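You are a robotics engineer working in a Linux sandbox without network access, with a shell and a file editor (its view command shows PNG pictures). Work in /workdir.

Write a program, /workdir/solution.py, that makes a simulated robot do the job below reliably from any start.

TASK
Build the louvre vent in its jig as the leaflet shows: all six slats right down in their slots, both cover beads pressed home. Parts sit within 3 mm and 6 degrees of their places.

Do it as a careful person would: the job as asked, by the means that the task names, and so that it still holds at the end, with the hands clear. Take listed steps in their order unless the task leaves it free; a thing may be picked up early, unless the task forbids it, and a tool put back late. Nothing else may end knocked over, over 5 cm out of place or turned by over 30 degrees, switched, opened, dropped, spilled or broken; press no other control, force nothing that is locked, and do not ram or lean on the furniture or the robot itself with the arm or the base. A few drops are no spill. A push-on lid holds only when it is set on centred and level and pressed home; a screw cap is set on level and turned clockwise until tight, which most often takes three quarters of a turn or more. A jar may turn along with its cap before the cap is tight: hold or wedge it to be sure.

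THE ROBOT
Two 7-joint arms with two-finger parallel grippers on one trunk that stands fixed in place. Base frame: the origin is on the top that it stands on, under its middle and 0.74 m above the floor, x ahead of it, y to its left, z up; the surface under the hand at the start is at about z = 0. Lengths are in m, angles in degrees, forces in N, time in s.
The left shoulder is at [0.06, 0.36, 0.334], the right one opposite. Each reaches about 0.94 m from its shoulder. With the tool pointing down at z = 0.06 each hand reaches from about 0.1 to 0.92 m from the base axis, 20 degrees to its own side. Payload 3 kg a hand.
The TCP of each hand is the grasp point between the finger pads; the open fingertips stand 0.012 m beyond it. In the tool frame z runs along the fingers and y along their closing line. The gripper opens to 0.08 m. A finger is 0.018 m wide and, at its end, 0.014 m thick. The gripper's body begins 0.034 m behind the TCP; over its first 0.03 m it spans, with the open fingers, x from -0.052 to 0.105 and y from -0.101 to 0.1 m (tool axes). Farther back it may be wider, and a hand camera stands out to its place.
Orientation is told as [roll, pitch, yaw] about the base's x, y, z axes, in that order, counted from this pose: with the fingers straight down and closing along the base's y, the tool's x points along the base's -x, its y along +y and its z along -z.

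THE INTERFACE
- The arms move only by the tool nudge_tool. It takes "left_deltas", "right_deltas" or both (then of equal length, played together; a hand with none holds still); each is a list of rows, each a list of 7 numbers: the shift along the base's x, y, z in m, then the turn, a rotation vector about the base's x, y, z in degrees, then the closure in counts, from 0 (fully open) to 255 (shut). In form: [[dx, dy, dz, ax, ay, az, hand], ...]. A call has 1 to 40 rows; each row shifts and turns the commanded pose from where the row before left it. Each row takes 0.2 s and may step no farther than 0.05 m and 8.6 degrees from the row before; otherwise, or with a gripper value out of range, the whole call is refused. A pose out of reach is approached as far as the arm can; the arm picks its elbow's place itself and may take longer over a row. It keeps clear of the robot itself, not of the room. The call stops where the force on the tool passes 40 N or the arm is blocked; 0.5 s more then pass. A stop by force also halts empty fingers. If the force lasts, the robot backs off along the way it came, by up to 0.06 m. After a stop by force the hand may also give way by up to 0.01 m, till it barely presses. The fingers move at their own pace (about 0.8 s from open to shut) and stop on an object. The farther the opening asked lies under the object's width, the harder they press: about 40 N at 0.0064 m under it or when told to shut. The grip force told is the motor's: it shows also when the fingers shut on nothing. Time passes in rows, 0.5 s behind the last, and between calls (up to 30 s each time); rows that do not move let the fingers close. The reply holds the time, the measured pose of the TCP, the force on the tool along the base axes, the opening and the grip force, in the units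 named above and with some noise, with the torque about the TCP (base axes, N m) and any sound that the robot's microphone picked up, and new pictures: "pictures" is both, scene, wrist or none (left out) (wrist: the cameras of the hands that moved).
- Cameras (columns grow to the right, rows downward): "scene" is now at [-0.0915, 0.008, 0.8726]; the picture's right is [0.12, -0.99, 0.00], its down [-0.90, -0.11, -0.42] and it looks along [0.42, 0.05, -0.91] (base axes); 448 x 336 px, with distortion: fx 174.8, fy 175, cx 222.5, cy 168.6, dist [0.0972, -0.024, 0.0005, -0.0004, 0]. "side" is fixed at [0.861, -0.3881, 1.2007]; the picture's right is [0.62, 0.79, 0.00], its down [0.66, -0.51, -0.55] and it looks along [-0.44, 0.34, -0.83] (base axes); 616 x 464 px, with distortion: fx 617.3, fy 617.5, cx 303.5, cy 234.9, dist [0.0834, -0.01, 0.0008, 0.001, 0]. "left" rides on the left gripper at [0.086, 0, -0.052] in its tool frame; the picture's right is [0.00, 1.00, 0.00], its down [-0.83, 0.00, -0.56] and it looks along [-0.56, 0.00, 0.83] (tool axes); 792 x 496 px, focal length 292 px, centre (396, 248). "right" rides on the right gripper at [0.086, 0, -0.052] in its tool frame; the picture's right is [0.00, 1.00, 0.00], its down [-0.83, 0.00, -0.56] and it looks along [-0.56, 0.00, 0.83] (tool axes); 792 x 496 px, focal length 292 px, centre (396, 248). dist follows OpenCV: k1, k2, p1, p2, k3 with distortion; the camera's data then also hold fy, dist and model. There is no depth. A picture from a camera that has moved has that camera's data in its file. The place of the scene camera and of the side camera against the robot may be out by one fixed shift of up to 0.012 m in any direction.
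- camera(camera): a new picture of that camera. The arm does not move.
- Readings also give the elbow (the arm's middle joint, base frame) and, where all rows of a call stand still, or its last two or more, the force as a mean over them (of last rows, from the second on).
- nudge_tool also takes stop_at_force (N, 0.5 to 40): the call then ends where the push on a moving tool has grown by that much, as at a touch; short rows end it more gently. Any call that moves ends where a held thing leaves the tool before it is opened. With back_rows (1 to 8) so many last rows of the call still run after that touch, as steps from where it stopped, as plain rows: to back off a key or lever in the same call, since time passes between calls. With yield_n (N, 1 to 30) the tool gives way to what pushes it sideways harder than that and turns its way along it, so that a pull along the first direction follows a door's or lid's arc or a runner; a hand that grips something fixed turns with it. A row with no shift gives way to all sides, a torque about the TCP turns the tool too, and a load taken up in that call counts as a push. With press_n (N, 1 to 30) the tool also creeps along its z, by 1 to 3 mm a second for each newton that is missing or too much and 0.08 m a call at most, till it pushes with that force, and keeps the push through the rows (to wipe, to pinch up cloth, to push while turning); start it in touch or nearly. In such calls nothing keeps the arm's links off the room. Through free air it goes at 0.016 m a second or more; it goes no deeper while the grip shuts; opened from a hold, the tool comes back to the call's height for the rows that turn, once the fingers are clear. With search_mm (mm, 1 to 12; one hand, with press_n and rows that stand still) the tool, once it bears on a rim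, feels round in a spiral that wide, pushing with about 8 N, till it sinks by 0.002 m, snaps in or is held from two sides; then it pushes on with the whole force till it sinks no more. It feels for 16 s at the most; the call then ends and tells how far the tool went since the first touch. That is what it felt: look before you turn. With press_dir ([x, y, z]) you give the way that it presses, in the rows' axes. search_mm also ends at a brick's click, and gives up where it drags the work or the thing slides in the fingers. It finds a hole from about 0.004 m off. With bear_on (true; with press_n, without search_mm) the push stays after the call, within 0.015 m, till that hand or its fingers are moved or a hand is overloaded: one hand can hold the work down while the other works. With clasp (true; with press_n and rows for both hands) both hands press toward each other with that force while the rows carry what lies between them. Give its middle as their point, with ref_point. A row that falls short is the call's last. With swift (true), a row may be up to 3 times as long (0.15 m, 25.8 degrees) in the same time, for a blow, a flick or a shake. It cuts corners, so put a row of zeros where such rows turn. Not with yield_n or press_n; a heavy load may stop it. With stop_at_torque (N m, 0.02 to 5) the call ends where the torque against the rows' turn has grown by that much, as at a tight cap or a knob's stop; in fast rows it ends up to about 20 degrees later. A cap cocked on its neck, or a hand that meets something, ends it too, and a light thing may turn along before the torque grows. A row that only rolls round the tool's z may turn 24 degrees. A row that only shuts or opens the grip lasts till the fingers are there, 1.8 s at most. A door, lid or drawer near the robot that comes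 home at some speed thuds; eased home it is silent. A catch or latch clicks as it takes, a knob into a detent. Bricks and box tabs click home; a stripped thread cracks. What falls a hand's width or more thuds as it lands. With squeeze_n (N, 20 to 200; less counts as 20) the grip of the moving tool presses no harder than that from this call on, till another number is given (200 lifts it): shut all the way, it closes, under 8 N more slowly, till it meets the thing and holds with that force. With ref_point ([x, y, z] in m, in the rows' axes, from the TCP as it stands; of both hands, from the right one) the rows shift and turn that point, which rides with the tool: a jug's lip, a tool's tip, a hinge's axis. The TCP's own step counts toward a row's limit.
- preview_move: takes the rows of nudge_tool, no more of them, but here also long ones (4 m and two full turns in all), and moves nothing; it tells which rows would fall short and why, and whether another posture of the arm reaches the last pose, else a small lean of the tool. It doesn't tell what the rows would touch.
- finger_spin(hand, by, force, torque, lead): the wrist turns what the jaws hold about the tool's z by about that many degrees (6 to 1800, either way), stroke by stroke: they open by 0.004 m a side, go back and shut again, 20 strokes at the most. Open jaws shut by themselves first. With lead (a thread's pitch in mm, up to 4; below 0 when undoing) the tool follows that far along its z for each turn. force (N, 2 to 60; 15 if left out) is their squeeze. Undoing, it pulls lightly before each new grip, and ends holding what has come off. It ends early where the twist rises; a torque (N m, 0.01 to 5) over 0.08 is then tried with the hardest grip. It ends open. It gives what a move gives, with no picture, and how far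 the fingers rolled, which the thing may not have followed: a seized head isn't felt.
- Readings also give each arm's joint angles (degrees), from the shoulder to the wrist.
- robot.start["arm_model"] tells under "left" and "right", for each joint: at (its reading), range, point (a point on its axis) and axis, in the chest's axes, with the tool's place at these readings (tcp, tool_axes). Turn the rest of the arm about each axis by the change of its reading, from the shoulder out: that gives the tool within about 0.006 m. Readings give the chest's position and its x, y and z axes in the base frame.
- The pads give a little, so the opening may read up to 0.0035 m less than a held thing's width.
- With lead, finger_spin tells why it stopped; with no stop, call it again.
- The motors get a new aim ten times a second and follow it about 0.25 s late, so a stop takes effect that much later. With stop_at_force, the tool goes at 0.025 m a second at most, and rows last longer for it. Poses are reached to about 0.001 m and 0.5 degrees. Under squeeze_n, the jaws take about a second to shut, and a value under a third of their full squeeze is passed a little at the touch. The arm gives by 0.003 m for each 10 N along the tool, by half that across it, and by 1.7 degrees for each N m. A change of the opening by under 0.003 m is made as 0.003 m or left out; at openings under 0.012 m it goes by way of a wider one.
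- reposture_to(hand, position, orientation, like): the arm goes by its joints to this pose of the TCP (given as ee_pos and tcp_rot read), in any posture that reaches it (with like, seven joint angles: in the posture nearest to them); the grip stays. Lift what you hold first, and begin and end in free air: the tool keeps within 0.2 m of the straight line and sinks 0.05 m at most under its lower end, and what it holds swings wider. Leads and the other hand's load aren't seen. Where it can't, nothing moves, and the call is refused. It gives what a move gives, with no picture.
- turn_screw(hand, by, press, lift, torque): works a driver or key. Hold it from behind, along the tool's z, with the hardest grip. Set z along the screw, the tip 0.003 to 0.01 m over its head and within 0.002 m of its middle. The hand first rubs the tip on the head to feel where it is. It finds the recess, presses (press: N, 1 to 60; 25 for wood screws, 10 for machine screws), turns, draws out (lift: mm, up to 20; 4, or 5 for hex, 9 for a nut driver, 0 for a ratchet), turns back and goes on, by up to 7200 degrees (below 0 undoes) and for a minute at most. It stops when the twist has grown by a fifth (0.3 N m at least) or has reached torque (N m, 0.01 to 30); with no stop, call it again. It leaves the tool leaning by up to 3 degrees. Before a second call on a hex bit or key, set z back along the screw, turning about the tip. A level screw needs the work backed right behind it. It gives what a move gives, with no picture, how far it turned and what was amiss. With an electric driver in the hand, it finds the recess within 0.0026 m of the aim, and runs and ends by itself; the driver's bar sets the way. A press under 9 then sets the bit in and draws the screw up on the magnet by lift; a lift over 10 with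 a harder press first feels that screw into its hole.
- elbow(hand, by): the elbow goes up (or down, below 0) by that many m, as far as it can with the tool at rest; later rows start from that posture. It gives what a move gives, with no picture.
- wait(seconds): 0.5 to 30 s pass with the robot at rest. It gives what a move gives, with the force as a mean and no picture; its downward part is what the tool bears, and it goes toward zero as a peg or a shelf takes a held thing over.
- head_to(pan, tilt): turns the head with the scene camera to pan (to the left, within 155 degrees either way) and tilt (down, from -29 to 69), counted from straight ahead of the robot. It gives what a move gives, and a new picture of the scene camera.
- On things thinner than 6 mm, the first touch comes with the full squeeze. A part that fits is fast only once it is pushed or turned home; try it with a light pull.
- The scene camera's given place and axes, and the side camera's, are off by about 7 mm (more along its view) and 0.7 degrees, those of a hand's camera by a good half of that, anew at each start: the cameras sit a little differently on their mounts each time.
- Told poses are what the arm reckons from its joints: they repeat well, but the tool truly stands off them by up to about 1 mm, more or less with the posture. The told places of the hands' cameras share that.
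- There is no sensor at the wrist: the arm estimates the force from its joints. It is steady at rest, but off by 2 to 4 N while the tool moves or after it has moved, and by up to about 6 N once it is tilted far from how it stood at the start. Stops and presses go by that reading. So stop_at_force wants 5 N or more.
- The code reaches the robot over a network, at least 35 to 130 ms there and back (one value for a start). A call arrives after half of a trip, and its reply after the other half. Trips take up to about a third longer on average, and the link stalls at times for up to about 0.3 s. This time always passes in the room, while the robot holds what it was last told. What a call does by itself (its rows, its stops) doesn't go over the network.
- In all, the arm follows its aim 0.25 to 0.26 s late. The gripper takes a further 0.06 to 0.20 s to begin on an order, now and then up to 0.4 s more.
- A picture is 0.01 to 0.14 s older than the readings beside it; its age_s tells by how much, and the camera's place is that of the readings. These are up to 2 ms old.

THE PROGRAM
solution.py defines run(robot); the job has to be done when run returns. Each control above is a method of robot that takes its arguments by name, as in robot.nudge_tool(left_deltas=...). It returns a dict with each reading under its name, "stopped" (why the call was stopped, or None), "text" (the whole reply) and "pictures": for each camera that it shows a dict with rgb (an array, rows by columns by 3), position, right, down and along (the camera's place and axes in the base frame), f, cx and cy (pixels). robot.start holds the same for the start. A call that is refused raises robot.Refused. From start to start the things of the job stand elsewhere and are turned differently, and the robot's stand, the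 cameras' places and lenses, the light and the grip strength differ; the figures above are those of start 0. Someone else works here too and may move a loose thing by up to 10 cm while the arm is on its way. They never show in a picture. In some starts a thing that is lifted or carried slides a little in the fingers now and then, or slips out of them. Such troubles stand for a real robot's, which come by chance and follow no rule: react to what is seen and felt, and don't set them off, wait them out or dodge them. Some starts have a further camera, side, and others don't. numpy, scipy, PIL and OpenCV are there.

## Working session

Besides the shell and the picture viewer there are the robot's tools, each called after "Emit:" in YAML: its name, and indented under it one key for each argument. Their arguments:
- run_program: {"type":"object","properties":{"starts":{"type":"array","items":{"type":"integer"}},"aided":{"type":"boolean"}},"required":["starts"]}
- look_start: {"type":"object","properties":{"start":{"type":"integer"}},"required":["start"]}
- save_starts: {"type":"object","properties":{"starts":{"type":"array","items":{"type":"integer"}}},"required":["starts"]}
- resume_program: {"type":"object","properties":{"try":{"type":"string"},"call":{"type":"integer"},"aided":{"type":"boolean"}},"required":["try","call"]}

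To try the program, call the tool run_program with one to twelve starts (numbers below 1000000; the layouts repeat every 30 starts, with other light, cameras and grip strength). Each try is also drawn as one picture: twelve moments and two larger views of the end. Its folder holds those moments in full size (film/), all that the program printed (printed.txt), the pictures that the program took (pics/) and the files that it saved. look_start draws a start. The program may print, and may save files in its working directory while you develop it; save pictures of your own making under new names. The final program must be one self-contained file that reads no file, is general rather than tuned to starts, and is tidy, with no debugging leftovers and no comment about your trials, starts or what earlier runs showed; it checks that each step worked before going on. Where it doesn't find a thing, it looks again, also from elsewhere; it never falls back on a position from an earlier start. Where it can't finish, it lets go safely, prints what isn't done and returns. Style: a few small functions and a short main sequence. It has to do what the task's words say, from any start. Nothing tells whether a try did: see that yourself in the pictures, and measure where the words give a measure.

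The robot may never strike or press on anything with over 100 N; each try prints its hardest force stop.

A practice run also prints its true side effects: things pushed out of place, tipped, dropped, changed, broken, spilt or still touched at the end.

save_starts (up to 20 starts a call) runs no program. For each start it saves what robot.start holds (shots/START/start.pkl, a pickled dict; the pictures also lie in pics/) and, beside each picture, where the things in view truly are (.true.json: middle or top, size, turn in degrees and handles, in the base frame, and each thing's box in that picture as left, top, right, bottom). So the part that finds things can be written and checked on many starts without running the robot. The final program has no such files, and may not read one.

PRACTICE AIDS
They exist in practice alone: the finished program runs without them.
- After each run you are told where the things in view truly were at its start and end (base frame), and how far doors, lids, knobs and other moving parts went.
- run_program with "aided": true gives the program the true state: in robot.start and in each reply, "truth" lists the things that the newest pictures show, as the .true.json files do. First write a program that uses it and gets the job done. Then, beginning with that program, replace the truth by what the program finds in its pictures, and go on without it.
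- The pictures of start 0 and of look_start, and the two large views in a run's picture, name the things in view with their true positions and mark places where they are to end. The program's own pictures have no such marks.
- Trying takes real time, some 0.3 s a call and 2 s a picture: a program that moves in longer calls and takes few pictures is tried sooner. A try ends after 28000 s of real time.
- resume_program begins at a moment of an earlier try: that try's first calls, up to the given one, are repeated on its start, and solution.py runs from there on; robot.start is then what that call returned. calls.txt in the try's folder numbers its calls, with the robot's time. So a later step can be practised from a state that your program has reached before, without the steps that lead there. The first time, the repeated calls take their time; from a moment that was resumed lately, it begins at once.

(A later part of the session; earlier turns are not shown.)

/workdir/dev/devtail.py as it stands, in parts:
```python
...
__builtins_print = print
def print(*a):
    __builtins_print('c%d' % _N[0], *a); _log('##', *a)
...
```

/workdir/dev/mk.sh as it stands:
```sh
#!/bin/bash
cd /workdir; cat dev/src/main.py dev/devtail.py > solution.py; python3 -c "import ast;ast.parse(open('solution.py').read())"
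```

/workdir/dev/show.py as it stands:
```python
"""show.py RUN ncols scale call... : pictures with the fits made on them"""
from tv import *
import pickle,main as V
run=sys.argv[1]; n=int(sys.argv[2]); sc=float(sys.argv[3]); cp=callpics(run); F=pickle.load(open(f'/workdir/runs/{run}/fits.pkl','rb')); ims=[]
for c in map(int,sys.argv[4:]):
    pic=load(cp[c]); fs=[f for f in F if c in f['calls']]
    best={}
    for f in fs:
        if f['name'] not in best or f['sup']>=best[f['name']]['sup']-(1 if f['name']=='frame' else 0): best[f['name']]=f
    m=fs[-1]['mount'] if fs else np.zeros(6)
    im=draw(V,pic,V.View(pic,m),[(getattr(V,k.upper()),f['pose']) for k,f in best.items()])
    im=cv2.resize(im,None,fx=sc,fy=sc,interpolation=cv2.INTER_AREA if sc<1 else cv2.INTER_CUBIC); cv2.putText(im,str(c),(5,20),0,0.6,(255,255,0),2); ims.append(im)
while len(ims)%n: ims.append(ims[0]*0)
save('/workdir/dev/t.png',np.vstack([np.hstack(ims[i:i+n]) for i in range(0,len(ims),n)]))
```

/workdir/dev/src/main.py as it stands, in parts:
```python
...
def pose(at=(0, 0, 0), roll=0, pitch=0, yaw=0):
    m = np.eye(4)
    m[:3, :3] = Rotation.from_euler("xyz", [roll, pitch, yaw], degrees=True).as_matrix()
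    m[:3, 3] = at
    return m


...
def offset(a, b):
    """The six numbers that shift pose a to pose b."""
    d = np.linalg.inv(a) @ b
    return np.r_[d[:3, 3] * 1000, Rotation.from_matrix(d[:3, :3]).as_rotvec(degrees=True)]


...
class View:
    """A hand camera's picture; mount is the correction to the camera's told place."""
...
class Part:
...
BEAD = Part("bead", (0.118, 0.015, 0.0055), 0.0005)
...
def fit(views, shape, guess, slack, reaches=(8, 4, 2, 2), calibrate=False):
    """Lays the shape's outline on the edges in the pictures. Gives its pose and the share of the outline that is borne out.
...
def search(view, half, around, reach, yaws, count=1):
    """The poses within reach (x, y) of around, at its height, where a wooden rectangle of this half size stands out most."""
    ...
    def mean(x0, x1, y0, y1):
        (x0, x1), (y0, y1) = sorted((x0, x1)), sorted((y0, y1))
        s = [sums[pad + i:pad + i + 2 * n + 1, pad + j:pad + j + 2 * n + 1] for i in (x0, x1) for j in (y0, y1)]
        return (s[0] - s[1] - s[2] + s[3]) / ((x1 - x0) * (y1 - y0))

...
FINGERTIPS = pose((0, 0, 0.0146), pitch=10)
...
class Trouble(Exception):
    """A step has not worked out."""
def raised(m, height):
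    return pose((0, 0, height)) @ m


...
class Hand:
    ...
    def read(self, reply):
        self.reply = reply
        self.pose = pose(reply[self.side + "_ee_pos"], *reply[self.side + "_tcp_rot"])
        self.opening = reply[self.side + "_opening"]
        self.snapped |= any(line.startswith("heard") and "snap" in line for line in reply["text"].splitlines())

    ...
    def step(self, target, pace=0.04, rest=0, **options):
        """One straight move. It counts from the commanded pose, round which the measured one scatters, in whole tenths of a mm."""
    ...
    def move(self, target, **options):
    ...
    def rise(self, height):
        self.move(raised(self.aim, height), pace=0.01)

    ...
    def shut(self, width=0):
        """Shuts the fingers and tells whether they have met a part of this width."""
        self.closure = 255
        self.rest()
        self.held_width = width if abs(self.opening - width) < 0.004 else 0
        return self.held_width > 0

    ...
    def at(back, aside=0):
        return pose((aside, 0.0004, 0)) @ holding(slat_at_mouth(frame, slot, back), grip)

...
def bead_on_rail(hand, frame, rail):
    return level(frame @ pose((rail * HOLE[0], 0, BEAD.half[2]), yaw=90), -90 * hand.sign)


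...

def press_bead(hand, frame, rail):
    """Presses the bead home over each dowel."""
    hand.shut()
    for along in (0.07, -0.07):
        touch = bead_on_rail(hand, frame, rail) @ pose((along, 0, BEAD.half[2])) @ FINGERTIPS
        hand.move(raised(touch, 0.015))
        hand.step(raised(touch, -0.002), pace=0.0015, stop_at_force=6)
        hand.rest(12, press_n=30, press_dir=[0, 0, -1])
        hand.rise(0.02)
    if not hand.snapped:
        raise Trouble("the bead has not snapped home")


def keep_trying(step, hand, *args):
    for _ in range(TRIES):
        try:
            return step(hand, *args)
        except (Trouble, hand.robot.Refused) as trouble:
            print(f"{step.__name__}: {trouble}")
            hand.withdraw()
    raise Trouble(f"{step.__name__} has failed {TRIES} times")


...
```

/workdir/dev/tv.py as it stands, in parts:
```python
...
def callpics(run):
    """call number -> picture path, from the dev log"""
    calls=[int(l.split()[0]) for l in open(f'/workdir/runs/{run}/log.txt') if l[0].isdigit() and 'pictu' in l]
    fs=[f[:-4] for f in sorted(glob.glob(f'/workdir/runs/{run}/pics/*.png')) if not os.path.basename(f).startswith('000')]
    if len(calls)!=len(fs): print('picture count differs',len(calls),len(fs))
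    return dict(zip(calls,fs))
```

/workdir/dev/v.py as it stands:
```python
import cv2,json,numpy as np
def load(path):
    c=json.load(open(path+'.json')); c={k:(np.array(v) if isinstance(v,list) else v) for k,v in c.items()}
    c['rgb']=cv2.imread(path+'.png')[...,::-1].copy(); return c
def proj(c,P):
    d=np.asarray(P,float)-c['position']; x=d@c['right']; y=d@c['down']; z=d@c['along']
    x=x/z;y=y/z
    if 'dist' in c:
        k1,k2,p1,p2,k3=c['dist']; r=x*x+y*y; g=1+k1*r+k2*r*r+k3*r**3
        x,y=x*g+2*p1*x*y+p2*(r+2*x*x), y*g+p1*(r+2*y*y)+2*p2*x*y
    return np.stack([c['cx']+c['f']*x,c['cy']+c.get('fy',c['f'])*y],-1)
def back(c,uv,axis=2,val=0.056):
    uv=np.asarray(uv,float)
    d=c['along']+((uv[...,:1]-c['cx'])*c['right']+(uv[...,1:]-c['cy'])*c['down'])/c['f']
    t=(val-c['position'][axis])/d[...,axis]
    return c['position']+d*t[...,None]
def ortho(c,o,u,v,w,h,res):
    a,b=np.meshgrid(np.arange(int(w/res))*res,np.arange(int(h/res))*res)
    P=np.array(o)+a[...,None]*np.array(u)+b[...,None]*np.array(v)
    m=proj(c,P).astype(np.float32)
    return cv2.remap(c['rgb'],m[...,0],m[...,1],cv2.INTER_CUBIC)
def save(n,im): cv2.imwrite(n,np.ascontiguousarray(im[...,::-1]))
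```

```bash
cd /workdir/runs && grep -n "press,press " -A1 014_start105/log.txt | cut -c1-250; echo; grep -n "press,press " -A1 018_start101/log.txt | cut -c1-250;  echo; sed -n '153,155p' 018_start131/calls.txt | cut -c1-600; ls 018_start131
```

```text
314:212 l nudge t459 n12 g255 press,press [385.3 -47.6  80.9] [0.2, 9.8, -90.0] F [-6.7, 9.9, 30.5] op0.0 [ 19  28  32 126 -32  43 -14]  heard: snap
315-213 l nudge t460 n3 g255  [384.5 -47.7  89.9] [0.1, 10.0, -90.1] F [-2.3, 0.5, 0.4] op0.0 [ 19  27  33 126 -31  44 -15] 
--
319:217 l nudge t469 n12 g255 press,press [384.   90.5  80.8] [0.1, 9.8, -90.1] F [-10.1, 8.7, 29.0] op0.0 [  7  14  31 146 -30  31 -25] 
320-218 l nudge t470 n3 g255  [383.6  90.1  90.6] [0.1, 9.9, -90.0] F [-2.8, 0.8, -0.6] op0.0 [  6  12  32 147 -28  32 -27] 
--
352:243 r nudge t518 n12 g255 press,press [237.3  92.1  81.1] [-0.2, 9.2, 90.0] F [-5.4, -9.8, 30.8] op0.0 [ 46  21  22 133 -19  37  -6] 
353-244 r nudge t520 n3 g255  [237.1  91.3  90.1] [-0.1, 9.7, 90.0] F [0.3, -0.7, -0.1] op0.0 [ 46  20  22 133 -18  39  -7] 
--
357:248 r nudge t529 n12 g255 press,press [238.5 -48.2  81.1] [0.0, 9.8, 90.1] F [-1.6, -9.5, 27.7] op0.0 [ 37   6  22 157 -16  27 -16] 
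358-249 r nudge t530 n3 g255  [237.7 -48.2  92.8] [-0.1, 10.2, 90.2] F [-0.7, 1.2, -1.9] op0.0 [ 37   3  23 157 -13  29 -18] 

210:131 l nudge t239 n12 g255 press,press [434.4  -0.   80.6] [0.2, 9.5, -90.3] F [-5.4, 7.3, 32.7] T [-0.07, 0.44, -0.01] op0.0 [ 12  28  33 127 -34  41 -20] 
211-132 l nudge t240 n3 g255  [433.2   1.   88.5] [0.1, 9.7, -90.2] F [0.0, -1.0, -1.6] T [-0.01, 0.02, -0.15] op0.0 [ 11  26  33 127 -33  42 -21]  heard: snap
--
215:136 l nudge t248 n12 g255 press,press [435.  140.1  80.5] [0.0, 10.1, -90.0] F [-6.8, 4.2, 31.9] T [-0.26, 0.19, 0.02] op0.0 [ -1  16  30 144 -33  31 -31] 
216-137 l nudge t249 n3 g255  [434.8 139.6  80.6] [0.0, 9.9, -90.1] F [-0.9, -0.3, 2.9] T [-0.02, 0.07, -0.14] op0.0 [ -1  16  30 144 -33  31 -32] stopped in row 2 (left hand): the force on the tool passed its limit at 50 N (the readings are from aft
--
222:142 l nudge t259 n12 g255 press,press [434.5  -0.3  80.4] [0.2, 9.6, -90.1] F [-5.8, 5.7, 30.3] T [-0.26, 0.13, -0.02] op0.5 [ 12  28  32 126 -34  41 -20] 
223-143 l nudge t260 n3 g255  [433.1   1.2  89.6] [0.1, 10.0, -90.1] F [-1.1, -2.1, -0.4] T [-0.03, -0.14, -0.05] op0.0 [ 12  26  33 127 -32  42 -21] 
--
227:147 l nudge t268 n12 g255 press,press [435.3 139.7  80.3] [-0.1, 9.9, -90.3] F [-7.8, 4.2, 28.5] T [-0.17, -0.18, -0.2] op0.3 [  0  16  29 144 -33  31 -32] 
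228-148 l nudge t269 n3 g255  [434.2 140.3  90.9] [-0.1, 9.9, -90.3] F [-0.9, -2.2, -0.1] T [0.01, -0.18, -0.15] op0.0 [ -1  14  30 145 -30  32 -34] 
--
258:171 r nudge t317 n12 g255 press,press [287.5 142.8  80.6] [-0.3, 9.6, 90.1] F [-3.7, -9.4, 30.0] T [0.01, 0.07, 0.16] op0.0 [ 41  30  26 119 -25  45  -6] 
259-172 r nudge t318 n3 g255  [285.9 141.3  88.8] [0.0, 9.9, 89.6] F [-0.2, -0.9, -1.5] T [0.24, -0.12, -0.04] op0.0 [ 40  29  26 119 -24  46  -7]  heard: snap
--
263:176 r nudge t327 n12 g255 press,press [286.3   2.8  80.5] [-0.1, 9.8, 89.8] F [-5.9, -7.5, 29.9] T [0.14, 0.01, 0.16] op0.0 [ 31  15  26 144 -22  33 -13] 
264-177 r nudge t328 n3 g255  [286.3   1.8  89.9] [0.0, 10.1, 89.9] F [0.3, 0.2, -0.9] T [-0.02, -0.02, -0.13] op0.0 [ 30  13  27 145 -21  34 -15] 

153 283.6 s nudge_tool
154 284.5 s nudge_tool
155 286.1 s nudge_tool
calls.txt
film
film.png
fits.pkl
log.txt
pics
printed.txt
search.pkl
solution.py
```

```bash
cd /workdir/dev && python3 show.py 018_start131 1 1.5 103
```

```text
(no output)
```

View /workdir/dev/t.png

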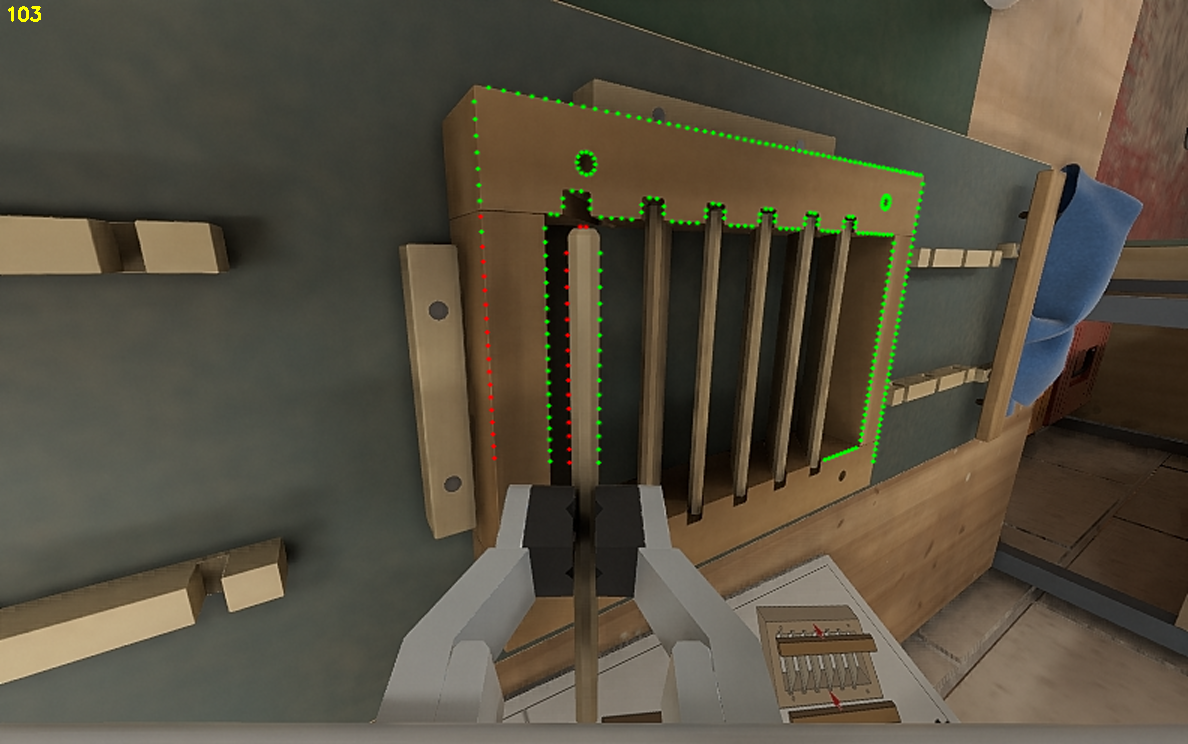

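```bash
cd /workdir/dev && sed -n '/^12[0-9] /,/^133 /p' ../runs/018_start101/log.txt | cut -c1-200; cat > exp4.py <<'EOF'


def run(robot):
    def go(rows, **k):
        o = robot.nudge_tool(left_deltas=[[0, 0, z, 0, 0, 0, 255] for z in rows], **k)
        b = [t for t in o.get('truth') or [] if t['name'] == 'cover bead' and t['centre'][2] > 0.05]
        __builtins_print(len(rows), round(sum(rows) * 1000, 1), list(k), round(o['time_s'], 1), (np.array(o['left_ee_pos']) * 1000).round(1), o['left_ft_force'], o['stopped'], [l for l in o['text'].split('\n') if l.startswith('heard')], [(t['centre'], t['tilt']) for t in b])
        return o
    go([0, 0], pictures='wrist')
    for i in range(9):
        o = go([-0.0012, 0, 0, 0], pictures='wrist')
        if o['left_ft_force'][2] > 33 or o['stopped']: break
    go([0.007] * 3)
    go([-0.0015] * 14, stop_at_force=6)
    go([0] * 12, press_n=30, press_dir=[0, 0, -1])
    o = go([0] * 3)
    __builtins_print(o['text'])
    go([0] * 8, press_n=30, press_dir=[0, 0, -1])
    go([0] * 5, press_n=3, press_dir=[0, 0, -1])
    go([0.007] * 3)
EOF
cat src/main.py devtail.py exp4.py > ../solution.py
```

```text
120 l nudge t217 n7 g255  [359.5 439.8 113.5] [-0.1, 20.1, -0.1] F [0.3, -0.8, -1.8] T [0.08, 0.18, -0.2] op29.1 [-20  -3   7 159  -6  44  -8] 
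121 l nudge t219 n7 g255  [360.6 190.3 127.9] [0.3, 19.6, -0.1] F [-1.6, -0.4, -1.7] T [0.02, -0.1, 0.01] op29.1 [  1  -2  25 154  13  46  16] 
122 l nudge t223 n14 g255 pictu [434.7  70.2 100.7] [-0.1, 22.9, -89.9] F [-0.5, -1.0, -1.2] T [0.12, -0.05, -0.23] op29.1 [ 10  22  32 129 -36  54 -21] 
   fit frame [122] sup 0.59 moved [-0.65  0.48  0.68 -0.    0.   -0.24] at [359.7  70.7  56.7] [ 0.   0.  -0.2] ERR [-0.3 -0.2  0.7] true yaw -90.0 tilt 0 
   fit bead [122] sup 0.61 moved [-0.   -0.22 -0.2   0.    0.13  0.04] at [434.5  71.   88.9] [ -0.1   3.2 -89.8] ERR [-0.5  0.3 -0.6] true yaw -90.0 tilt 3 
123 l nudge t224 n1 g255  [433.9  70.4  87.4] [0.0, 19.6, -90.4] F [0.1, -1.5, 0.2] T [0.02, 0.0, -0.2] op29.1 [  9  23  32 131 -36  49 -21] 
124 l nudge t227 n12 g255 stop_ [434.6  70.7  76.3] [0.0, 19.7, -90.3] F [0.2, -0.8, 0.4] T [-0.1, -0.04, -0.07] op29.1 [ 10  24  31 131 -38  48 -20] 
125 l nudge t228 n2 g255 pictu [434.6  70.7  76.3] [0.0, 19.7, -90.3] F [0.2, -1.0, 0.2] T [-0.08, -0.03, -0.06] op29.1 [ 10  24  31 131 -38  48 -20] 
   fit bead [125] sup 0.93 moved [-0.   -0.27 -0.23  0.   -0.06 -0.1 ] at [434.1  70.9  64.2] [  0.   -0.  -90.4] ERR [ 0.1  0.9 -1.3] true yaw -90.0 tilt 0 
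126 l nudge t229 n1 g114  [434.6  70.7  76.3] [0.0, 19.7, -90.3] F [0.1, -0.9, 0.7] T [-0.09, -0.03, -0.11] op44.2 [ 10  24  31 131 -38  48 -20] 
127 l nudge t230 n4 g114  [434.3  71.  111.4] [0.0, 19.7, -90.3] F [0.1, -1.0, -1.3] T [-0.03, 0.17, -0.08] op44.2 [  8  19  33 132 -33  51 -24] 
128 l nudge t231 n1 g255  [434.3  70.2 111. ] [0.0, 19.7, -90.3] F [-0.2, -0.8, -1.0] T [-0.04, 0.15, -0.07] op0.0 [  8  19  33 132 -33  51 -24] 
129 l nudge t232 n2 g255  [433.2   0.6  97.3] [0.3, 10.2, -90.2] F [-0.7, -1.6, -0.6] T [0.07, 0.1, 0.06] op0.0 [ 11  25  34 127 -32  44 -21] 
130 l nudge t236 n12 g255 stop_ [433.9   0.5  81.8] [0.1, 9.7, -90.2] F [1.1, -3.0, 1.7] T [0.05, 0.31, 0.15] op0.0 [ 11  27  33 127 -34  42 -20] stopped in row 12 (left hand): TOUCH
131 l nudge t239 n12 g255 press,press [434.4  -0.   80.6] [0.2, 9.5, -90.3] F [-5.4, 7.3, 32.7] T [-0.07, 0.44, -0.01] op0.0 [ 12  28  33 127 -34  41 -20] 
132 l nudge t240 n3 g255  [433.2   1.   88.5] [0.1, 9.7, -90.2] F [0.0, -1.0, -1.6] T [-0.01, 0.02, -0.15] op0.0 [ 11  26  33 127 -33  42 -21]  heard: snap
133 l nudge t241 n2 g255  [434.2   0.  101.9] [0.1, 9.7, -90.2] F [0.2, -1.3, -0.7] T [0.03, 0.24, -0.07] op0.0 [ 10  25  34 127 -31  44 -22] 
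```

Emit:
resume_program:
  try: "018_start101"
  call: 130
  aided: true

```text
start 101: the program ran to its end; ended at 262 s after 17 calls; force stops 0; side effects: none; picture: runs/019_start101/film.png
truly, at the start (base frame, m): louvre slat middle [0.36, 0.265, 0.043], turned -90.0 degrees; louvre slat middle [0.36, 0.315, 0.043], turned -90.0 degrees; louvre slat middle [0.36, 0.365, 0.043], turned -90.0 degrees; louvre slat middle [0.36, -0.125, 0.043], turned -90.0 degrees; louvre slat middle [0.36, -0.175, 0.043], turned -90.0 degrees; louvre slat middle [0.36, -0.225, 0.043], turned -90.0 degrees; cover bead middle [0.36, -0.3, 0.033], turned 0.0 degrees; cover bead middle [0.36, 0.44, 0.033], turned 0.0 degrees; louvre vent leaflet middle [0.636, 0.035, 0.133], turned -94.0 degrees; louvre frame middle [0.36, 0.07, 0.038], turned -90.0 degrees; louvre vent kit board middle [0.36, 0.07, 0.018], turned -90.0 degrees
truly, at the end (base frame, m): louvre slat middle [0.361, 0.144, 0.039], turned -90.0 degrees; louvre slat middle [0.36, 0.115, 0.039], turned -90.0 degrees; louvre slat middle [0.36, 0.086, 0.039], turned -90.0 degrees; louvre slat middle [0.361, 0.057, 0.039], turned -90.0 degrees; louvre slat middle [0.36, 0.028, 0.039], turned -90.0 degrees; louvre slat middle [0.36, -0.001, 0.039], turned -90.0 degrees; cover bead middle [0.36, -0.3, 0.033], turned 0.0 degrees; cover bead middle [0.434, 0.07, 0.058], turned -90.0 degrees; louvre frame middle [0.36, 0.07, 0.038], turned -90.0 degrees; louvre vent kit board middle [0.36, 0.07, 0.018], turned -90.0 degrees; louvre vent leaflet middle [0.636, 0.035, 0.133], turned -94.0 degrees
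0.07, 0.058], 0)]
4 -1.2 ['pictures'] 239.4 [434.    0.2  81.5] [1.4, -2.3, 6.0] None [] [([0.434, 0.07, 0.058], 0)]
4 -1.2 ['pictures'] 240.8 [434.   -0.2  80.8] [1.9, -2.3, 7.2] None [] [([0.434, 0.07, 0.058], 1)]
4 -1.2 ['pictures'] 242.2 [434.   -0.2  80.8] [0.7, -0.7, 10.7] None [] [([0.434, 0.07, 0.058], 1)]
4 -1.2 ['pictures'] 243.6 [434.   -0.2  80.8] [0.3, 0.3, 13.3] None [] [([0.434, 0.07, 0.058], 1)]
4 -1.2 ['pictures'] 244.9 [434.   -0.2  80.8] [-0.6, 1.2, 16.1] None [] [([0.434, 0.07, 0.058], 1)]
4 -1.2 ['pictures'] 246.3 [434.   -0.2  80.7] [-2.1, 3.1, 21.6] None [] [([0.434, 0.07, 0.058], 1)]
4 -1.2 ['pictures'] 247.7 [434.1  -0.2  80.7] [-2.8, 4.0, 24.2] None [] [([0.434, 0.07, 0.058], 1)]
4 -1.2 ['pictures'] 249.0 [434.1  -0.3  80.7] [-3.7, 4.9, 26.9] None [] [([0.434, 0.07, 0.058], 1)]
3 21.0 [] 250.2 [433.8  -0.1  91.5] [0.4, -2.0, -1.6] None [] [([0.434, 0.07, 0.058], 0)]
14 -21.0 ['stop_at_force'] 252.6 [433.7  -0.4  81.8] [0.1, -1.7, 1.6] stopped in row 9 (left hand): the force on the tool changed by as much as was asked; the commanded pose now lies on the row's line, as far along as the tool got [] [([0.434, 0.07, 0.058], 0)]
12 0 ['press_n', 'press_dir'] 255.6 [434.4  -0.5  80.5] [-6.4, 6.0, 31.7] None [] [([0.435, 0.07, 0.058], 0)]
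3 0 [] 256.7 [434.5  -0.5  80.5] [-6.2, 5.8, 31.6] None [] [([0.435, 0.07, 0.058], 0)]
time_s: 256.7
left_ee_pos: [0.4345, -0.0005, 0.0805]
left_tcp_rot: [0.2, 9.4, -90.3]
left_ft_force: [-6.2, 5.8, 31.6]
left_mean force: [-6.33, 5.96, 31.63]
left_torque: [-0.1, 0.49, -0.06]
left_opening: 0.0
left_grip_force: 27.3
left_joint angles: [11.6, 27.6, 32.6, 126.7, -33.9, 41.2, -20.3]
left_elbow: [0.2551, 0.275, 0.5821]
right_ee_pos: [0.4198, -0.4396, 0.3402]
right_tcp_rot: [0.0, 16.9, -0.1]
right_ft_force: [-0.1, 0.2, -1.1]
right_mean force: [-0.13, 0.22, -1.13]
right_torque: [-0.02, 0.08, -0.06]
right_opening: 0.0
right_grip_force: 29.0
right_joint angles: [1.6, -21.7, -11.4, 137.3, -6.7, 80.9, -6.2]
right_elbow: [0.0189, -0.3771, 0.6581]
left joints allow a turn about the tool's z of: [210.0, -190.0]
chest position: [-0.0, 0.0, 0.334]
chest axes: [[1.0, 0.0, 0.0005], [0.0, 1.0, 0.0], [-0.0005, 0.0, 1.0]]
8 0 ['press_n', 'press_dir'] 258.9 [434.5  -0.6  80.5] [-6.4, 6.0, 31.7] None [] [([0.435, 0.07, 0.058], 0)]
5 0 ['press_n', 'press_dir'] 260.4 [433.6  -0.1  81.6] [-0.6, -1.6, 3.2] None [] [([0.434, 0.07, 0.058], 0)]
3 21.0 [] 261.6 [433.    0.1 101.8] [-0.5, -2.2, -2.0] None [] [([0.434, 0.07, 0.058], 0)]
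```

```bash
cd /workdir/dev && cat > exp4.py <<'EOF'


def run(robot):
    def go(rows, dy=0, **k):
        o = robot.nudge_tool(left_deltas=[[0, dy, z, 0, 0, 0, 255] for z in rows], **k)
        b = [t for t in o.get('truth') or [] if t['name'] == 'cover bead' and t['centre'][2] > 0.05]
        __builtins_print(len(rows), round(sum(rows) * 1000, 1), round(o['time_s'], 1), (np.array(o['left_ee_pos']) * 1000).round(1), o['left_ft_force'], (o['stopped'] or '')[:20], [l for l in o['text'].split('\n') if l.startswith('heard')], [(t['centre'][2], t['tilt']) for t in b])
        return o
    go([0.007] * 2)
    go([0, 0], dy=0.035)
    go([-0.0015] * 14, stop_at_force=6)
    for i in range(9):
        o = go([-0.0012, 0, 0, 0], pictures='wrist')
        if o['left_ft_force'][2] > 30 or o['stopped']: break
    go([0.007] * 3, pictures='wrist')
EOF
cat src/main.py devtail.py exp4.py > ../solution.py
```

```text
(no output)
```

Emit:
resume_program:
  try: "018_start101"
  call: 130
  aided: true

```text
start 101: the program ran to its end; ended at 254 s after 13 calls; force stops 0; side effects: none; picture: runs/020_start101/film.png
truly, at the start (base frame, m): louvre slat middle [0.36, 0.265, 0.043], turned -90.0 degrees; louvre slat middle [0.36, 0.315, 0.043], turned -90.0 degrees; louvre slat middle [0.36, 0.365, 0.043], turned -90.0 degrees; louvre slat middle [0.36, -0.125, 0.043], turned -90.0 degrees; louvre slat middle [0.36, -0.175, 0.043], turned -90.0 degrees; louvre slat middle [0.36, -0.225, 0.043], turned -90.0 degrees; cover bead middle [0.36, -0.3, 0.033], turned 0.0 degrees; cover bead middle [0.36, 0.44, 0.033], turned 0.0 degrees; louvre vent leaflet middle [0.636, 0.035, 0.133], turned -94.0 degrees; louvre frame middle [0.36, 0.07, 0.038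], turned -90.0 degrees; louvre vent kit board middle [0.36, 0.07, 0.018], turned -90.0 degrees
truly, at the end (base frame, m): louvre slat middle [0.361, 0.144, 0.039], turned -90.0 degrees; louvre slat middle [0.36, 0.115, 0.039], turned -90.0 degrees; louvre slat middle [0.36, 0.086, 0.039], turned -90.0 degrees; louvre slat middle [0.361, 0.057, 0.039], turned -90.0 degrees; louvre slat middle [0.36, 0.028, 0.039], turned -90.0 degrees; louvre slat middle [0.36, -0.001, 0.039], turned -90.0 degrees; cover bead middle [0.36, -0.3, 0.033], turned 0.0 degrees; cover bead middle [0.434, 0.071, 0.057], turned -90.0 degrees; louvre frame middle [0.36, 0.071, 0.038], turned -90.0 degrees; louvre vent kit board middle [0.36, 0.07, 0.018], turned -90.0 degrees; louvre vent leaflet middle [0.636, 0.035, 0.133], turned -94.0 degrees
2 14.0 236.7 [433.5   0.7  95.3] [1.0, -1.2, -0.1]  [] [(0.058, 0)]
2 0 237.6 [433.4  70.9  95.8] [-0.7, -2.6, -0.1]  [] [(0.058, 0)]
14 -21.0 240.4 [433.7  70.1  81.7] [-0.8, -0.8, 0.0] stopped in row 11 (l [] [(0.058, 0)]
4 -1.2 241.8 [433.9  70.1  81.6] [-1.2, -0.2, 3.0]  [] [(0.058, 0)]
4 -1.2 243.2 [434.   70.   81.5] [-1.9, 0.6, 5.9]  [] [(0.058, 0)]
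4 -1.2 244.5 [434.2  69.9  81.5] [-3.0, 1.4, 8.8]  [] [(0.058, 0)]
4 -1.2 245.9 [434.2  69.9  81.4] [-2.3, 2.2, 13.6]  [] [(0.058, 0)]
4 -1.2 247.3 [434.2  69.8  81.3] [-3.0, 3.0, 16.6]  [] [(0.058, 0)]
4 -1.2 248.7 [433.9  69.7  80.5] [-3.8, 2.8, 17.0]  ['heard: snap'] [(0.057, 0)]
4 -1.2 250.0 [434.1  69.5  80.5] [-4.5, 1.3, 19.1]  [] [(0.057, 0)]
4 -1.2 251.4 [434.1  69.5  80.4] [-5.3, 2.0, 22.0]  [] [(0.057, 0)]
4 -1.2 252.8 [434.1  69.5  80.4] [-6.2, 2.8, 25.0]  [] [(0.057, 0)]
3 21.0 253.9 [433.3  70.9  91.6] [0.0, -0.9, -1.5]  [] [(0.057, 0)]
```

```bash
cd /workdir/dev && cat tv.py && cat t4.py | head -40; grep -h "fit slat" ../runs/015_*/log.txt | grep "tilt 3[0-9]\|tilt 2[0-9]" | cut -c1-170 | awk 'NR%3==0' | head -40
```

```text
import sys,glob,os,json,time; sys.path.insert(0,'/workdir/dev/src'); sys.path.insert(0,'/workdir/dev')
import numpy as np,cv2
np.set_printoptions(suppress=True,linewidth=200,precision=2)
from v import load,save
def draw(V,pic,view,items,scale=1):
    im=cv2.resize(pic['rgb'],None,fx=scale,fy=scale,interpolation=cv2.INTER_CUBIC)
    for shape,body in items:
        p,n,at,ok=V.find_edges(view,shape,body,2); uv=view.project(body,p)
        for q,a,o in zip(uv,at,ok):
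            cv2.circle(im,tuple((((q+.5)*scale-.5)*16).round().astype(int)),14,(0,255,0) if o and np.linalg.norm(q-a)<1 else (255,0,0),-1,cv2.LINE_AA,4)
    return im
FXY={2:None}
def layout(d):
    t=json.load(open(f'/workdir/shots/{d%30}/pics/000_scene.true.json')); t=t if isinstance(t,list) else t['things']
    b=[x['centre'] for x in t if x['name']=='cover bead']; return b[0][0],round((b[0][1]+b[1][1])/2,3)
def pics(run,side): return [f[:-4] for f in sorted(glob.glob(f'/workdir/runs/{run}/pics/*_{side}.png'))]
def callpics(run):
    """call number -> picture path, from the dev log"""
    calls=[int(l.split()[0]) for l in open(f'/workdir/runs/{run}/log.txt') if l[0].isdigit() and 'pictu' in l]
    fs=[f[:-4] for f in sorted(glob.glob(f'/workdir/runs/{run}/pics/*.png')) if not os.path.basename(f).startswith('000')]
    if len(calls)!=len(fs): print('picture count differs',len(calls),len(fs))
    return dict(zip(calls,fs))
from t2 import *
import re
for run in ['014_start105']+['015_start%d'%i for i in range(120,132,2)]:
    cp=callpics(run); fx,fy=layout(int(run[9:])); true=V.pose((fx,fy,.056)); out=[]
    for l in open(f'/workdir/runs/{run}/log.txt'):
        m=re.match(r'(\d+) (.) nudge .*pictu \[(.*?)\]',l)
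        if not m: continue
        c=int(m.group(1)); p=np.array(m.group(3).split(),float); sg=1 if m.group(2)=='l' else -1
        W=lambda: V.View(load(cp[c]),np.zeros(6))
        if abs(p[2]-357.6)<2: out.append('F '+S(W(),V.FRAME.half,V.pose((.35,0,.056)),(0.15,0.3),range(-90,90,3),2,true))
        elif abs(p[2]-183)<3 and abs(abs(p[1]-fy*1000)-250)<5: out.append('S '+S(W(),V.SLAT.half,V.pose((fx,fy+sg*.25,.061)),(0.04,0.1),range(-9,10,3),4,true))
        elif abs(p[2]-265)<3: out.append('B '+S(W(),V.BEAD.half,V.pose((fx,fy+sg*.33,.0415)),(0.11,0.16),range(-90,90,2),2,true))
    print(run,' | '.join(out).replace(', ',','))
   fit slat [72] sup 1.00 moved [ 0.34  0.12 -0.12  0.17 -0.05  0.11] at [325.   51.1  91.6] [31.3 -0.3 -0.1] ERR [ 1.   0.1 -0.4] true yaw -90.0 tilt 31 
   fit slat [25] sup 0.93 moved [ 0.04  0.97  0.07 -0.16 -0.    0.47] at [324.   59.8  91.6] [30.5 -0.4  0.3] ERR [0.  0.8 0.6] true yaw -90.0 tilt 30 
   fit slat [26] sup 0.96 moved [-0.29 -0.05 -0.    0.04  0.03 -0.08] at [323.8  59.4  90.4] [30.8  0.3 -0.4] ERR [-0.2 -0.6 -0.6] true yaw -91.0 tilt 31 
   fit slat [25] sup 0.90 moved [-0.12  0.25  0.15 -0.24  0.06 -0.27] at [374.6 110.3  90.4] [30.4 -0.2 -0.4] ERR [0.6 1.3 0.4] true yaw -90.0 tilt 30 
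   fit slat [75] sup 1.00 moved [-1.13 -1.    0.12  0.11  0.02 -0.11] at [373.5  20.8  89. ] [30.8 -0.2  0.2] ERR [ 0.5 -0.2 -2. ] true yaw -90.0 tilt 31 
   fit slat [25] sup 1.00 moved [ 0.2   0.46 -0.05  0.1   0.02 -0.13] at [373.8  60.1  91.6] [31.   0.1  0.1] ERR [-1.2  0.1  0.6] true yaw -90.0 tilt 31 
   fit slat [27] sup 1.00 moved [-0.92 -0.01 -0.02  0.05 -0.08 -0.2 ] at [323.5  58.6  91. ] [30.7 -0.2 -0.3] ERR [-0.5 -0.4 -0. ] true yaw -90.0 tilt 31 
   fit slat [79] sup 0.91 moved [-0.45  0.85  0.1  -0.07  0.04  0.12] at [324.  -25.4  91.5] [30.9 -0.1 -0.3] ERR [-1.   1.6  0.5] true yaw -90.0 tilt 30 
   fit slat [43] sup 0.98 moved [ 0.02  0.5   0.08 -0.17  0.02  0.27] at [374.8  82.3  90.9] [30.4 -0.4  0.4] ERR [-0.2  1.3 -0.1] true yaw -90.0 tilt 30 
   fit slat [57] sup 0.94 moved [-0.82 -0.02  0.13  0.07 -0.02 -0.21] at [323.6 102.6  91.1] [31.   0.1 -0.3] ERR [-0.4 -0.4  0.1] true yaw -90.0 tilt 32 
   fit slat [43] sup 1.00 moved [ 0.22  0.19  0.04 -0.12 -0.02 -0.05] at [323.7  30.8  91.5] [30.9 -0.2  0. ] ERR [-0.3 -1.2  1.5] true yaw -90.0 tilt 31 
   fit slat [93] sup 1.00 moved [ 0.25 -0.8   0.09  0.13  0.01 -0.04] at [325.7 -56.7  90.4] [31.3 -0.3 -0. ] ERR [ 0.7  0.3 -1.6] true yaw -90.0 tilt 31 
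   fit slat [41] sup 0.96 moved [-0.4   0.67  0.01  0.05 -0.04 -0.17] at [373.7  81.8  91.6] [30.8 -0.1 -0.2] ERR [-0.3 -0.2  0.6] true yaw -90.0 tilt 31 
   fit slat [25] sup 1.00 moved [ 0.    0.15  0.12  0.19 -0.02 -0.08] at [374.2  58.5  91.5] [31.4 -0.5  0. ] ERR [-0.8  0.5 -0.5] true yaw -90.0 tilt 32 
   fit slat [80] sup 1.00 moved [ 0.26  1.15  0.   -0.01  0.    0.18] at [375.1 -24.6  90.8] [31.4 -0.4  0.2] ERR [1.1 1.4 0.8] true yaw -90.0 tilt 30 
   fit slat [27] sup 0.83 moved [-1.06 -0.34  0.07  0.16 -0.02 -0.53] at [373.4 109.3  91.8] [30.7  0.2 -0.6] ERR [-0.6 -0.7 -0.2] true yaw -90.0 tilt 32 
```

```bash
cd /workdir/dev && cat > t5.py <<'EOF'
from tv import *
import pickle,re,main as V
def cases(runs):
    for run in runs:
        cp=callpics(run); F=pickle.load(open(f'/workdir/runs/{run}/fits.pkl','rb'))
        L=[l for l in open(f'/workdir/runs/{run}/log.txt') if l.startswith('   fit slat')]
        for l in L:
            m=re.search(r'fit slat \[(\d+)\].* at \[(.*?)\] \[(.*?)\] ERR \[(.*?)\].*tilt (\d+)',l)
            if not m: continue
            c=int(m.group(1)); at=np.array(m.group(2).split(),float); err=np.array(m.group(4).split(),float)
            if not(25<int(m.group(5))<38 and at[2]>80 and at[0]%50>18): continue
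            f=[f for f in F if f['calls']==[c] and f['name']=='slat'][0]
            yield run,c,V.View(load(cp[c]),f['mount']),f,(at-err)/1000
if __name__=='__main__':
    runs=[os.path.basename(r) for p in sys.argv[1:] for r in sorted(glob.glob('/workdir/runs/'+p))]
    R=[]
    for run,c,view,f,true in cases(runs):
        row=[]
        for sl in ([0.1, 2, 0.7, 0.3, 0.1, 0.3],[0.1, 2, 5, 0.3, 0.1, 0.3]):
            p,s=V.fit([view],V.SLAT,f['guess'],sl,(10,5,2,2))
            row+=[s,V.offset(f['guess'],p)[2],(p[:3,:3].T@(p[:3,3]-true))[2]*1000]
        R.append(row)
        if row[0]<0.85 or abs(row[2])>2 or abs(row[5])>2: print(run,c,np.array(row))
    R=np.array(R); print(len(R)); print(R.mean(0)); print(R.std(0))
EOF
python3 t5.py '015_*' '018_*'
```

```text
015_start120 42 [ 0.68 -0.17 -0.02  0.71 -5.19 -5.04]
015_start120 72 [ 0.7  -0.12 -0.45  0.71 -1.97 -2.3 ]
015_start120 90 [0.81 0.16 1.15 0.8  0.96 1.95]
015_start120 107 [ 0.96 -0.18  2.87  0.94 -1.73  1.33]
015_start121 42 [ 0.76  0.12 -0.81  0.77  1.41  0.48]
015_start121 61 [ 0.19 -0.01  0.34  0.19 -0.18  0.17]
015_start122 64 [ 0.38 -0.01  0.4   0.38 -0.16  0.24]
015_start123 25 [ 0.71  0.09 -0.38  1.    4.52  4.04]
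015_start123 41 [ 0.9   0.18 -0.16  1.    3.37  3.03]
015_start123 57 [ 0.73  0.12 -1.75  0.73  2.77  0.9 ]
015_start123 75 [ 0.67  0.08 -1.66  0.6   3.13  1.39]
015_start123 110 [ 0.83  0.08 -1.86  1.    3.52  1.58]
015_start124 62 [ 0.28 -0.01 -0.1   0.28 -0.13 -0.22]
015_start125 27 [0.73 0.04 0.24 0.73 0.37 0.57]
015_start125 43 [ 0.83  0.05 -0.1   0.83  0.36  0.21]
015_start125 59 [ 0.79  0.   -0.11  0.83  0.07 -0.04]
015_start125 96 [ 0.54  0.08 -0.4   0.57  0.64  0.17]
015_start126 25 [ 0.72  0.14 -0.36  0.73  1.25  0.75]
015_start127 25 [0.83 0.15 0.06 0.83 1.65 1.57]
015_start127 41 [0.83 0.18 0.02 0.85 2.4  2.24]
015_start127 57 [0.74 0.15 0.32 0.75 2.22 2.39]
015_start127 76 [0.29 0.01 0.35 0.29 0.03 0.38]
015_start128 43 [1.   0.03 1.91 1.   0.32 2.21]
015_start128 59 [1.   0.02 1.74 1.   0.3  2.02]
015_start128 111 [0.73 0.11 0.09 0.73 0.67 0.65]
015_start129 25 [ 0.96 -0.23  7.09  0.96 -3.51  3.8 ]
015_start129 41 [0.82 0.04 0.62 0.82 0.56 1.14]
015_start129 59 [1.   0.21 1.54 1.   2.43 3.76]
015_start130 41 [ 1.    0.21 -0.15  1.    2.59  2.23]
015_start130 98 [ 0.81 -0.15  4.67  1.   -4.02  0.8 ]
015_start131 27 [0.5  0.   0.12 0.62 4.11 4.22]
018_start101 26 [0.64 0.14 0.02 0.68 1.45 1.33]
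018_start101 56 [ 0.92 -0.19  4.23  0.92 -2.68  1.74]
018_start101 103 [ 0.77  0.19 -0.79  0.77  2.13  1.15]
018_start131 41 [0.81 0.13 1.18 0.79 1.46 2.51]
018_start131 56 [0.69 0.11 0.76 0.72 3.52 4.17]
018_start131 88 [ 0.94 -0.08 -1.51  0.94 -0.58 -2.01]
018_start131 103 [ 0.47 -0.11  4.01  1.   -4.7  -0.59]
61
[0.82 0.04 0.25 0.85 0.54 0.75]
[0.2  0.1  1.56 0.19 1.9  1.62]
```

```bash
cd /workdir/dev && python3 - <<'EOF'
s=open('src/main.py').read()
a=s.index('def press_bead'); b=s.index('def keep_trying')
s=s[:a]+'''def press_bead(hand, frame, rail):
    """Presses on the bead's middle with the shut fingertips until it snaps home."""
    touch = bead_on_rail(hand, frame, rail) @ pose((0, 0, BEAD.half[2])) @ FINGERTIPS
    hand.shut()
    hand.move(raised(touch, 0.012))
    hand.step(raised(touch, -0.016), pace=0.001, stop_at_force=30)
    hand.rise(0.035)
    if not hand.snapped:
        raise Trouble("the bead has not snapped home")


'''+s[b:]
open('src/main.py','w').write(s)
EOF
./mk.sh; cat > summ.py <<'EOF'
"""summ.py RUNPREFIX: one line per start"""
import sys,glob,re
for d in sorted(glob.glob('/workdir/runs/%s_*'%sys.argv[1])):
    L=open(d+'/log.txt').read().split('\n'); out=[]
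    for i,l in enumerate(L):
        if l.startswith('##'): out.append('\n    '+l[3:]+' @'+[x for x in L[:i] if x[:1].isdigit()][-1].split()[0])
        m=re.match(r'(\d+) . nudge \S+ n(\d+) g255 stop_ .*?(stopped in row (\d+))?( \(\w+ hand\): .*)?$',l)
        if m and 'op4' in l or m and 'op5' in l: out.append('%s/%s'%(m.group(4) or '-',m.group(2)))
        if 'SLOT' in l and 'None' not in l: out.append('p'+l.split()[3])
        if 'searc' in l and l[0].isdigit(): out.append('SEARCH')
        if 'snap' in l and l[0].isdigit(): out.append('snap')
        if 'thud' in l: out.append('THUD')
        if 'passed its limit' in l: out.append('LIMIT@'+l.split()[0])
        if 'Traceback' in l: out.append('CRASH')
    print(d.split('/')[-1],' '.join(out))
EOF
python3 summ.py 018
```

```text
018_start101 -/17 p-0.2 -/17 p0.1 15/16 p0.1 -/17 p-0.2 -/16 p-0.2 -/16 p0.1 snap LIMIT@137 
    press_bead: the left hand was stopped on its way @137 SEARCH snap
018_start131 -/17 p-0.0 -/17 p-0.1 -/17 p-0.2 16/16 p-0.2 -/17 p-0.3 14/16 8/11 7/11 
    fit_slat: the slat does not enter its slot @110 10/11 -/16 p-0.0 SEARCH snap LIMIT@154 
    press_bead: the left hand was stopped on its way @154 LIMIT@160 
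    press_bead: the left hand was stopped on its way @160 LIMIT@166 
    press_bead: the left hand was stopped on its way @166 LIMIT@177 
    press_bead: the left hand was stopped on its way @177 LIMIT@183 
    press_bead: the left hand was stopped on its way @183 SEARCH snap LIMIT@218 
    press_bead: the right hand was stopped on its way @218
```

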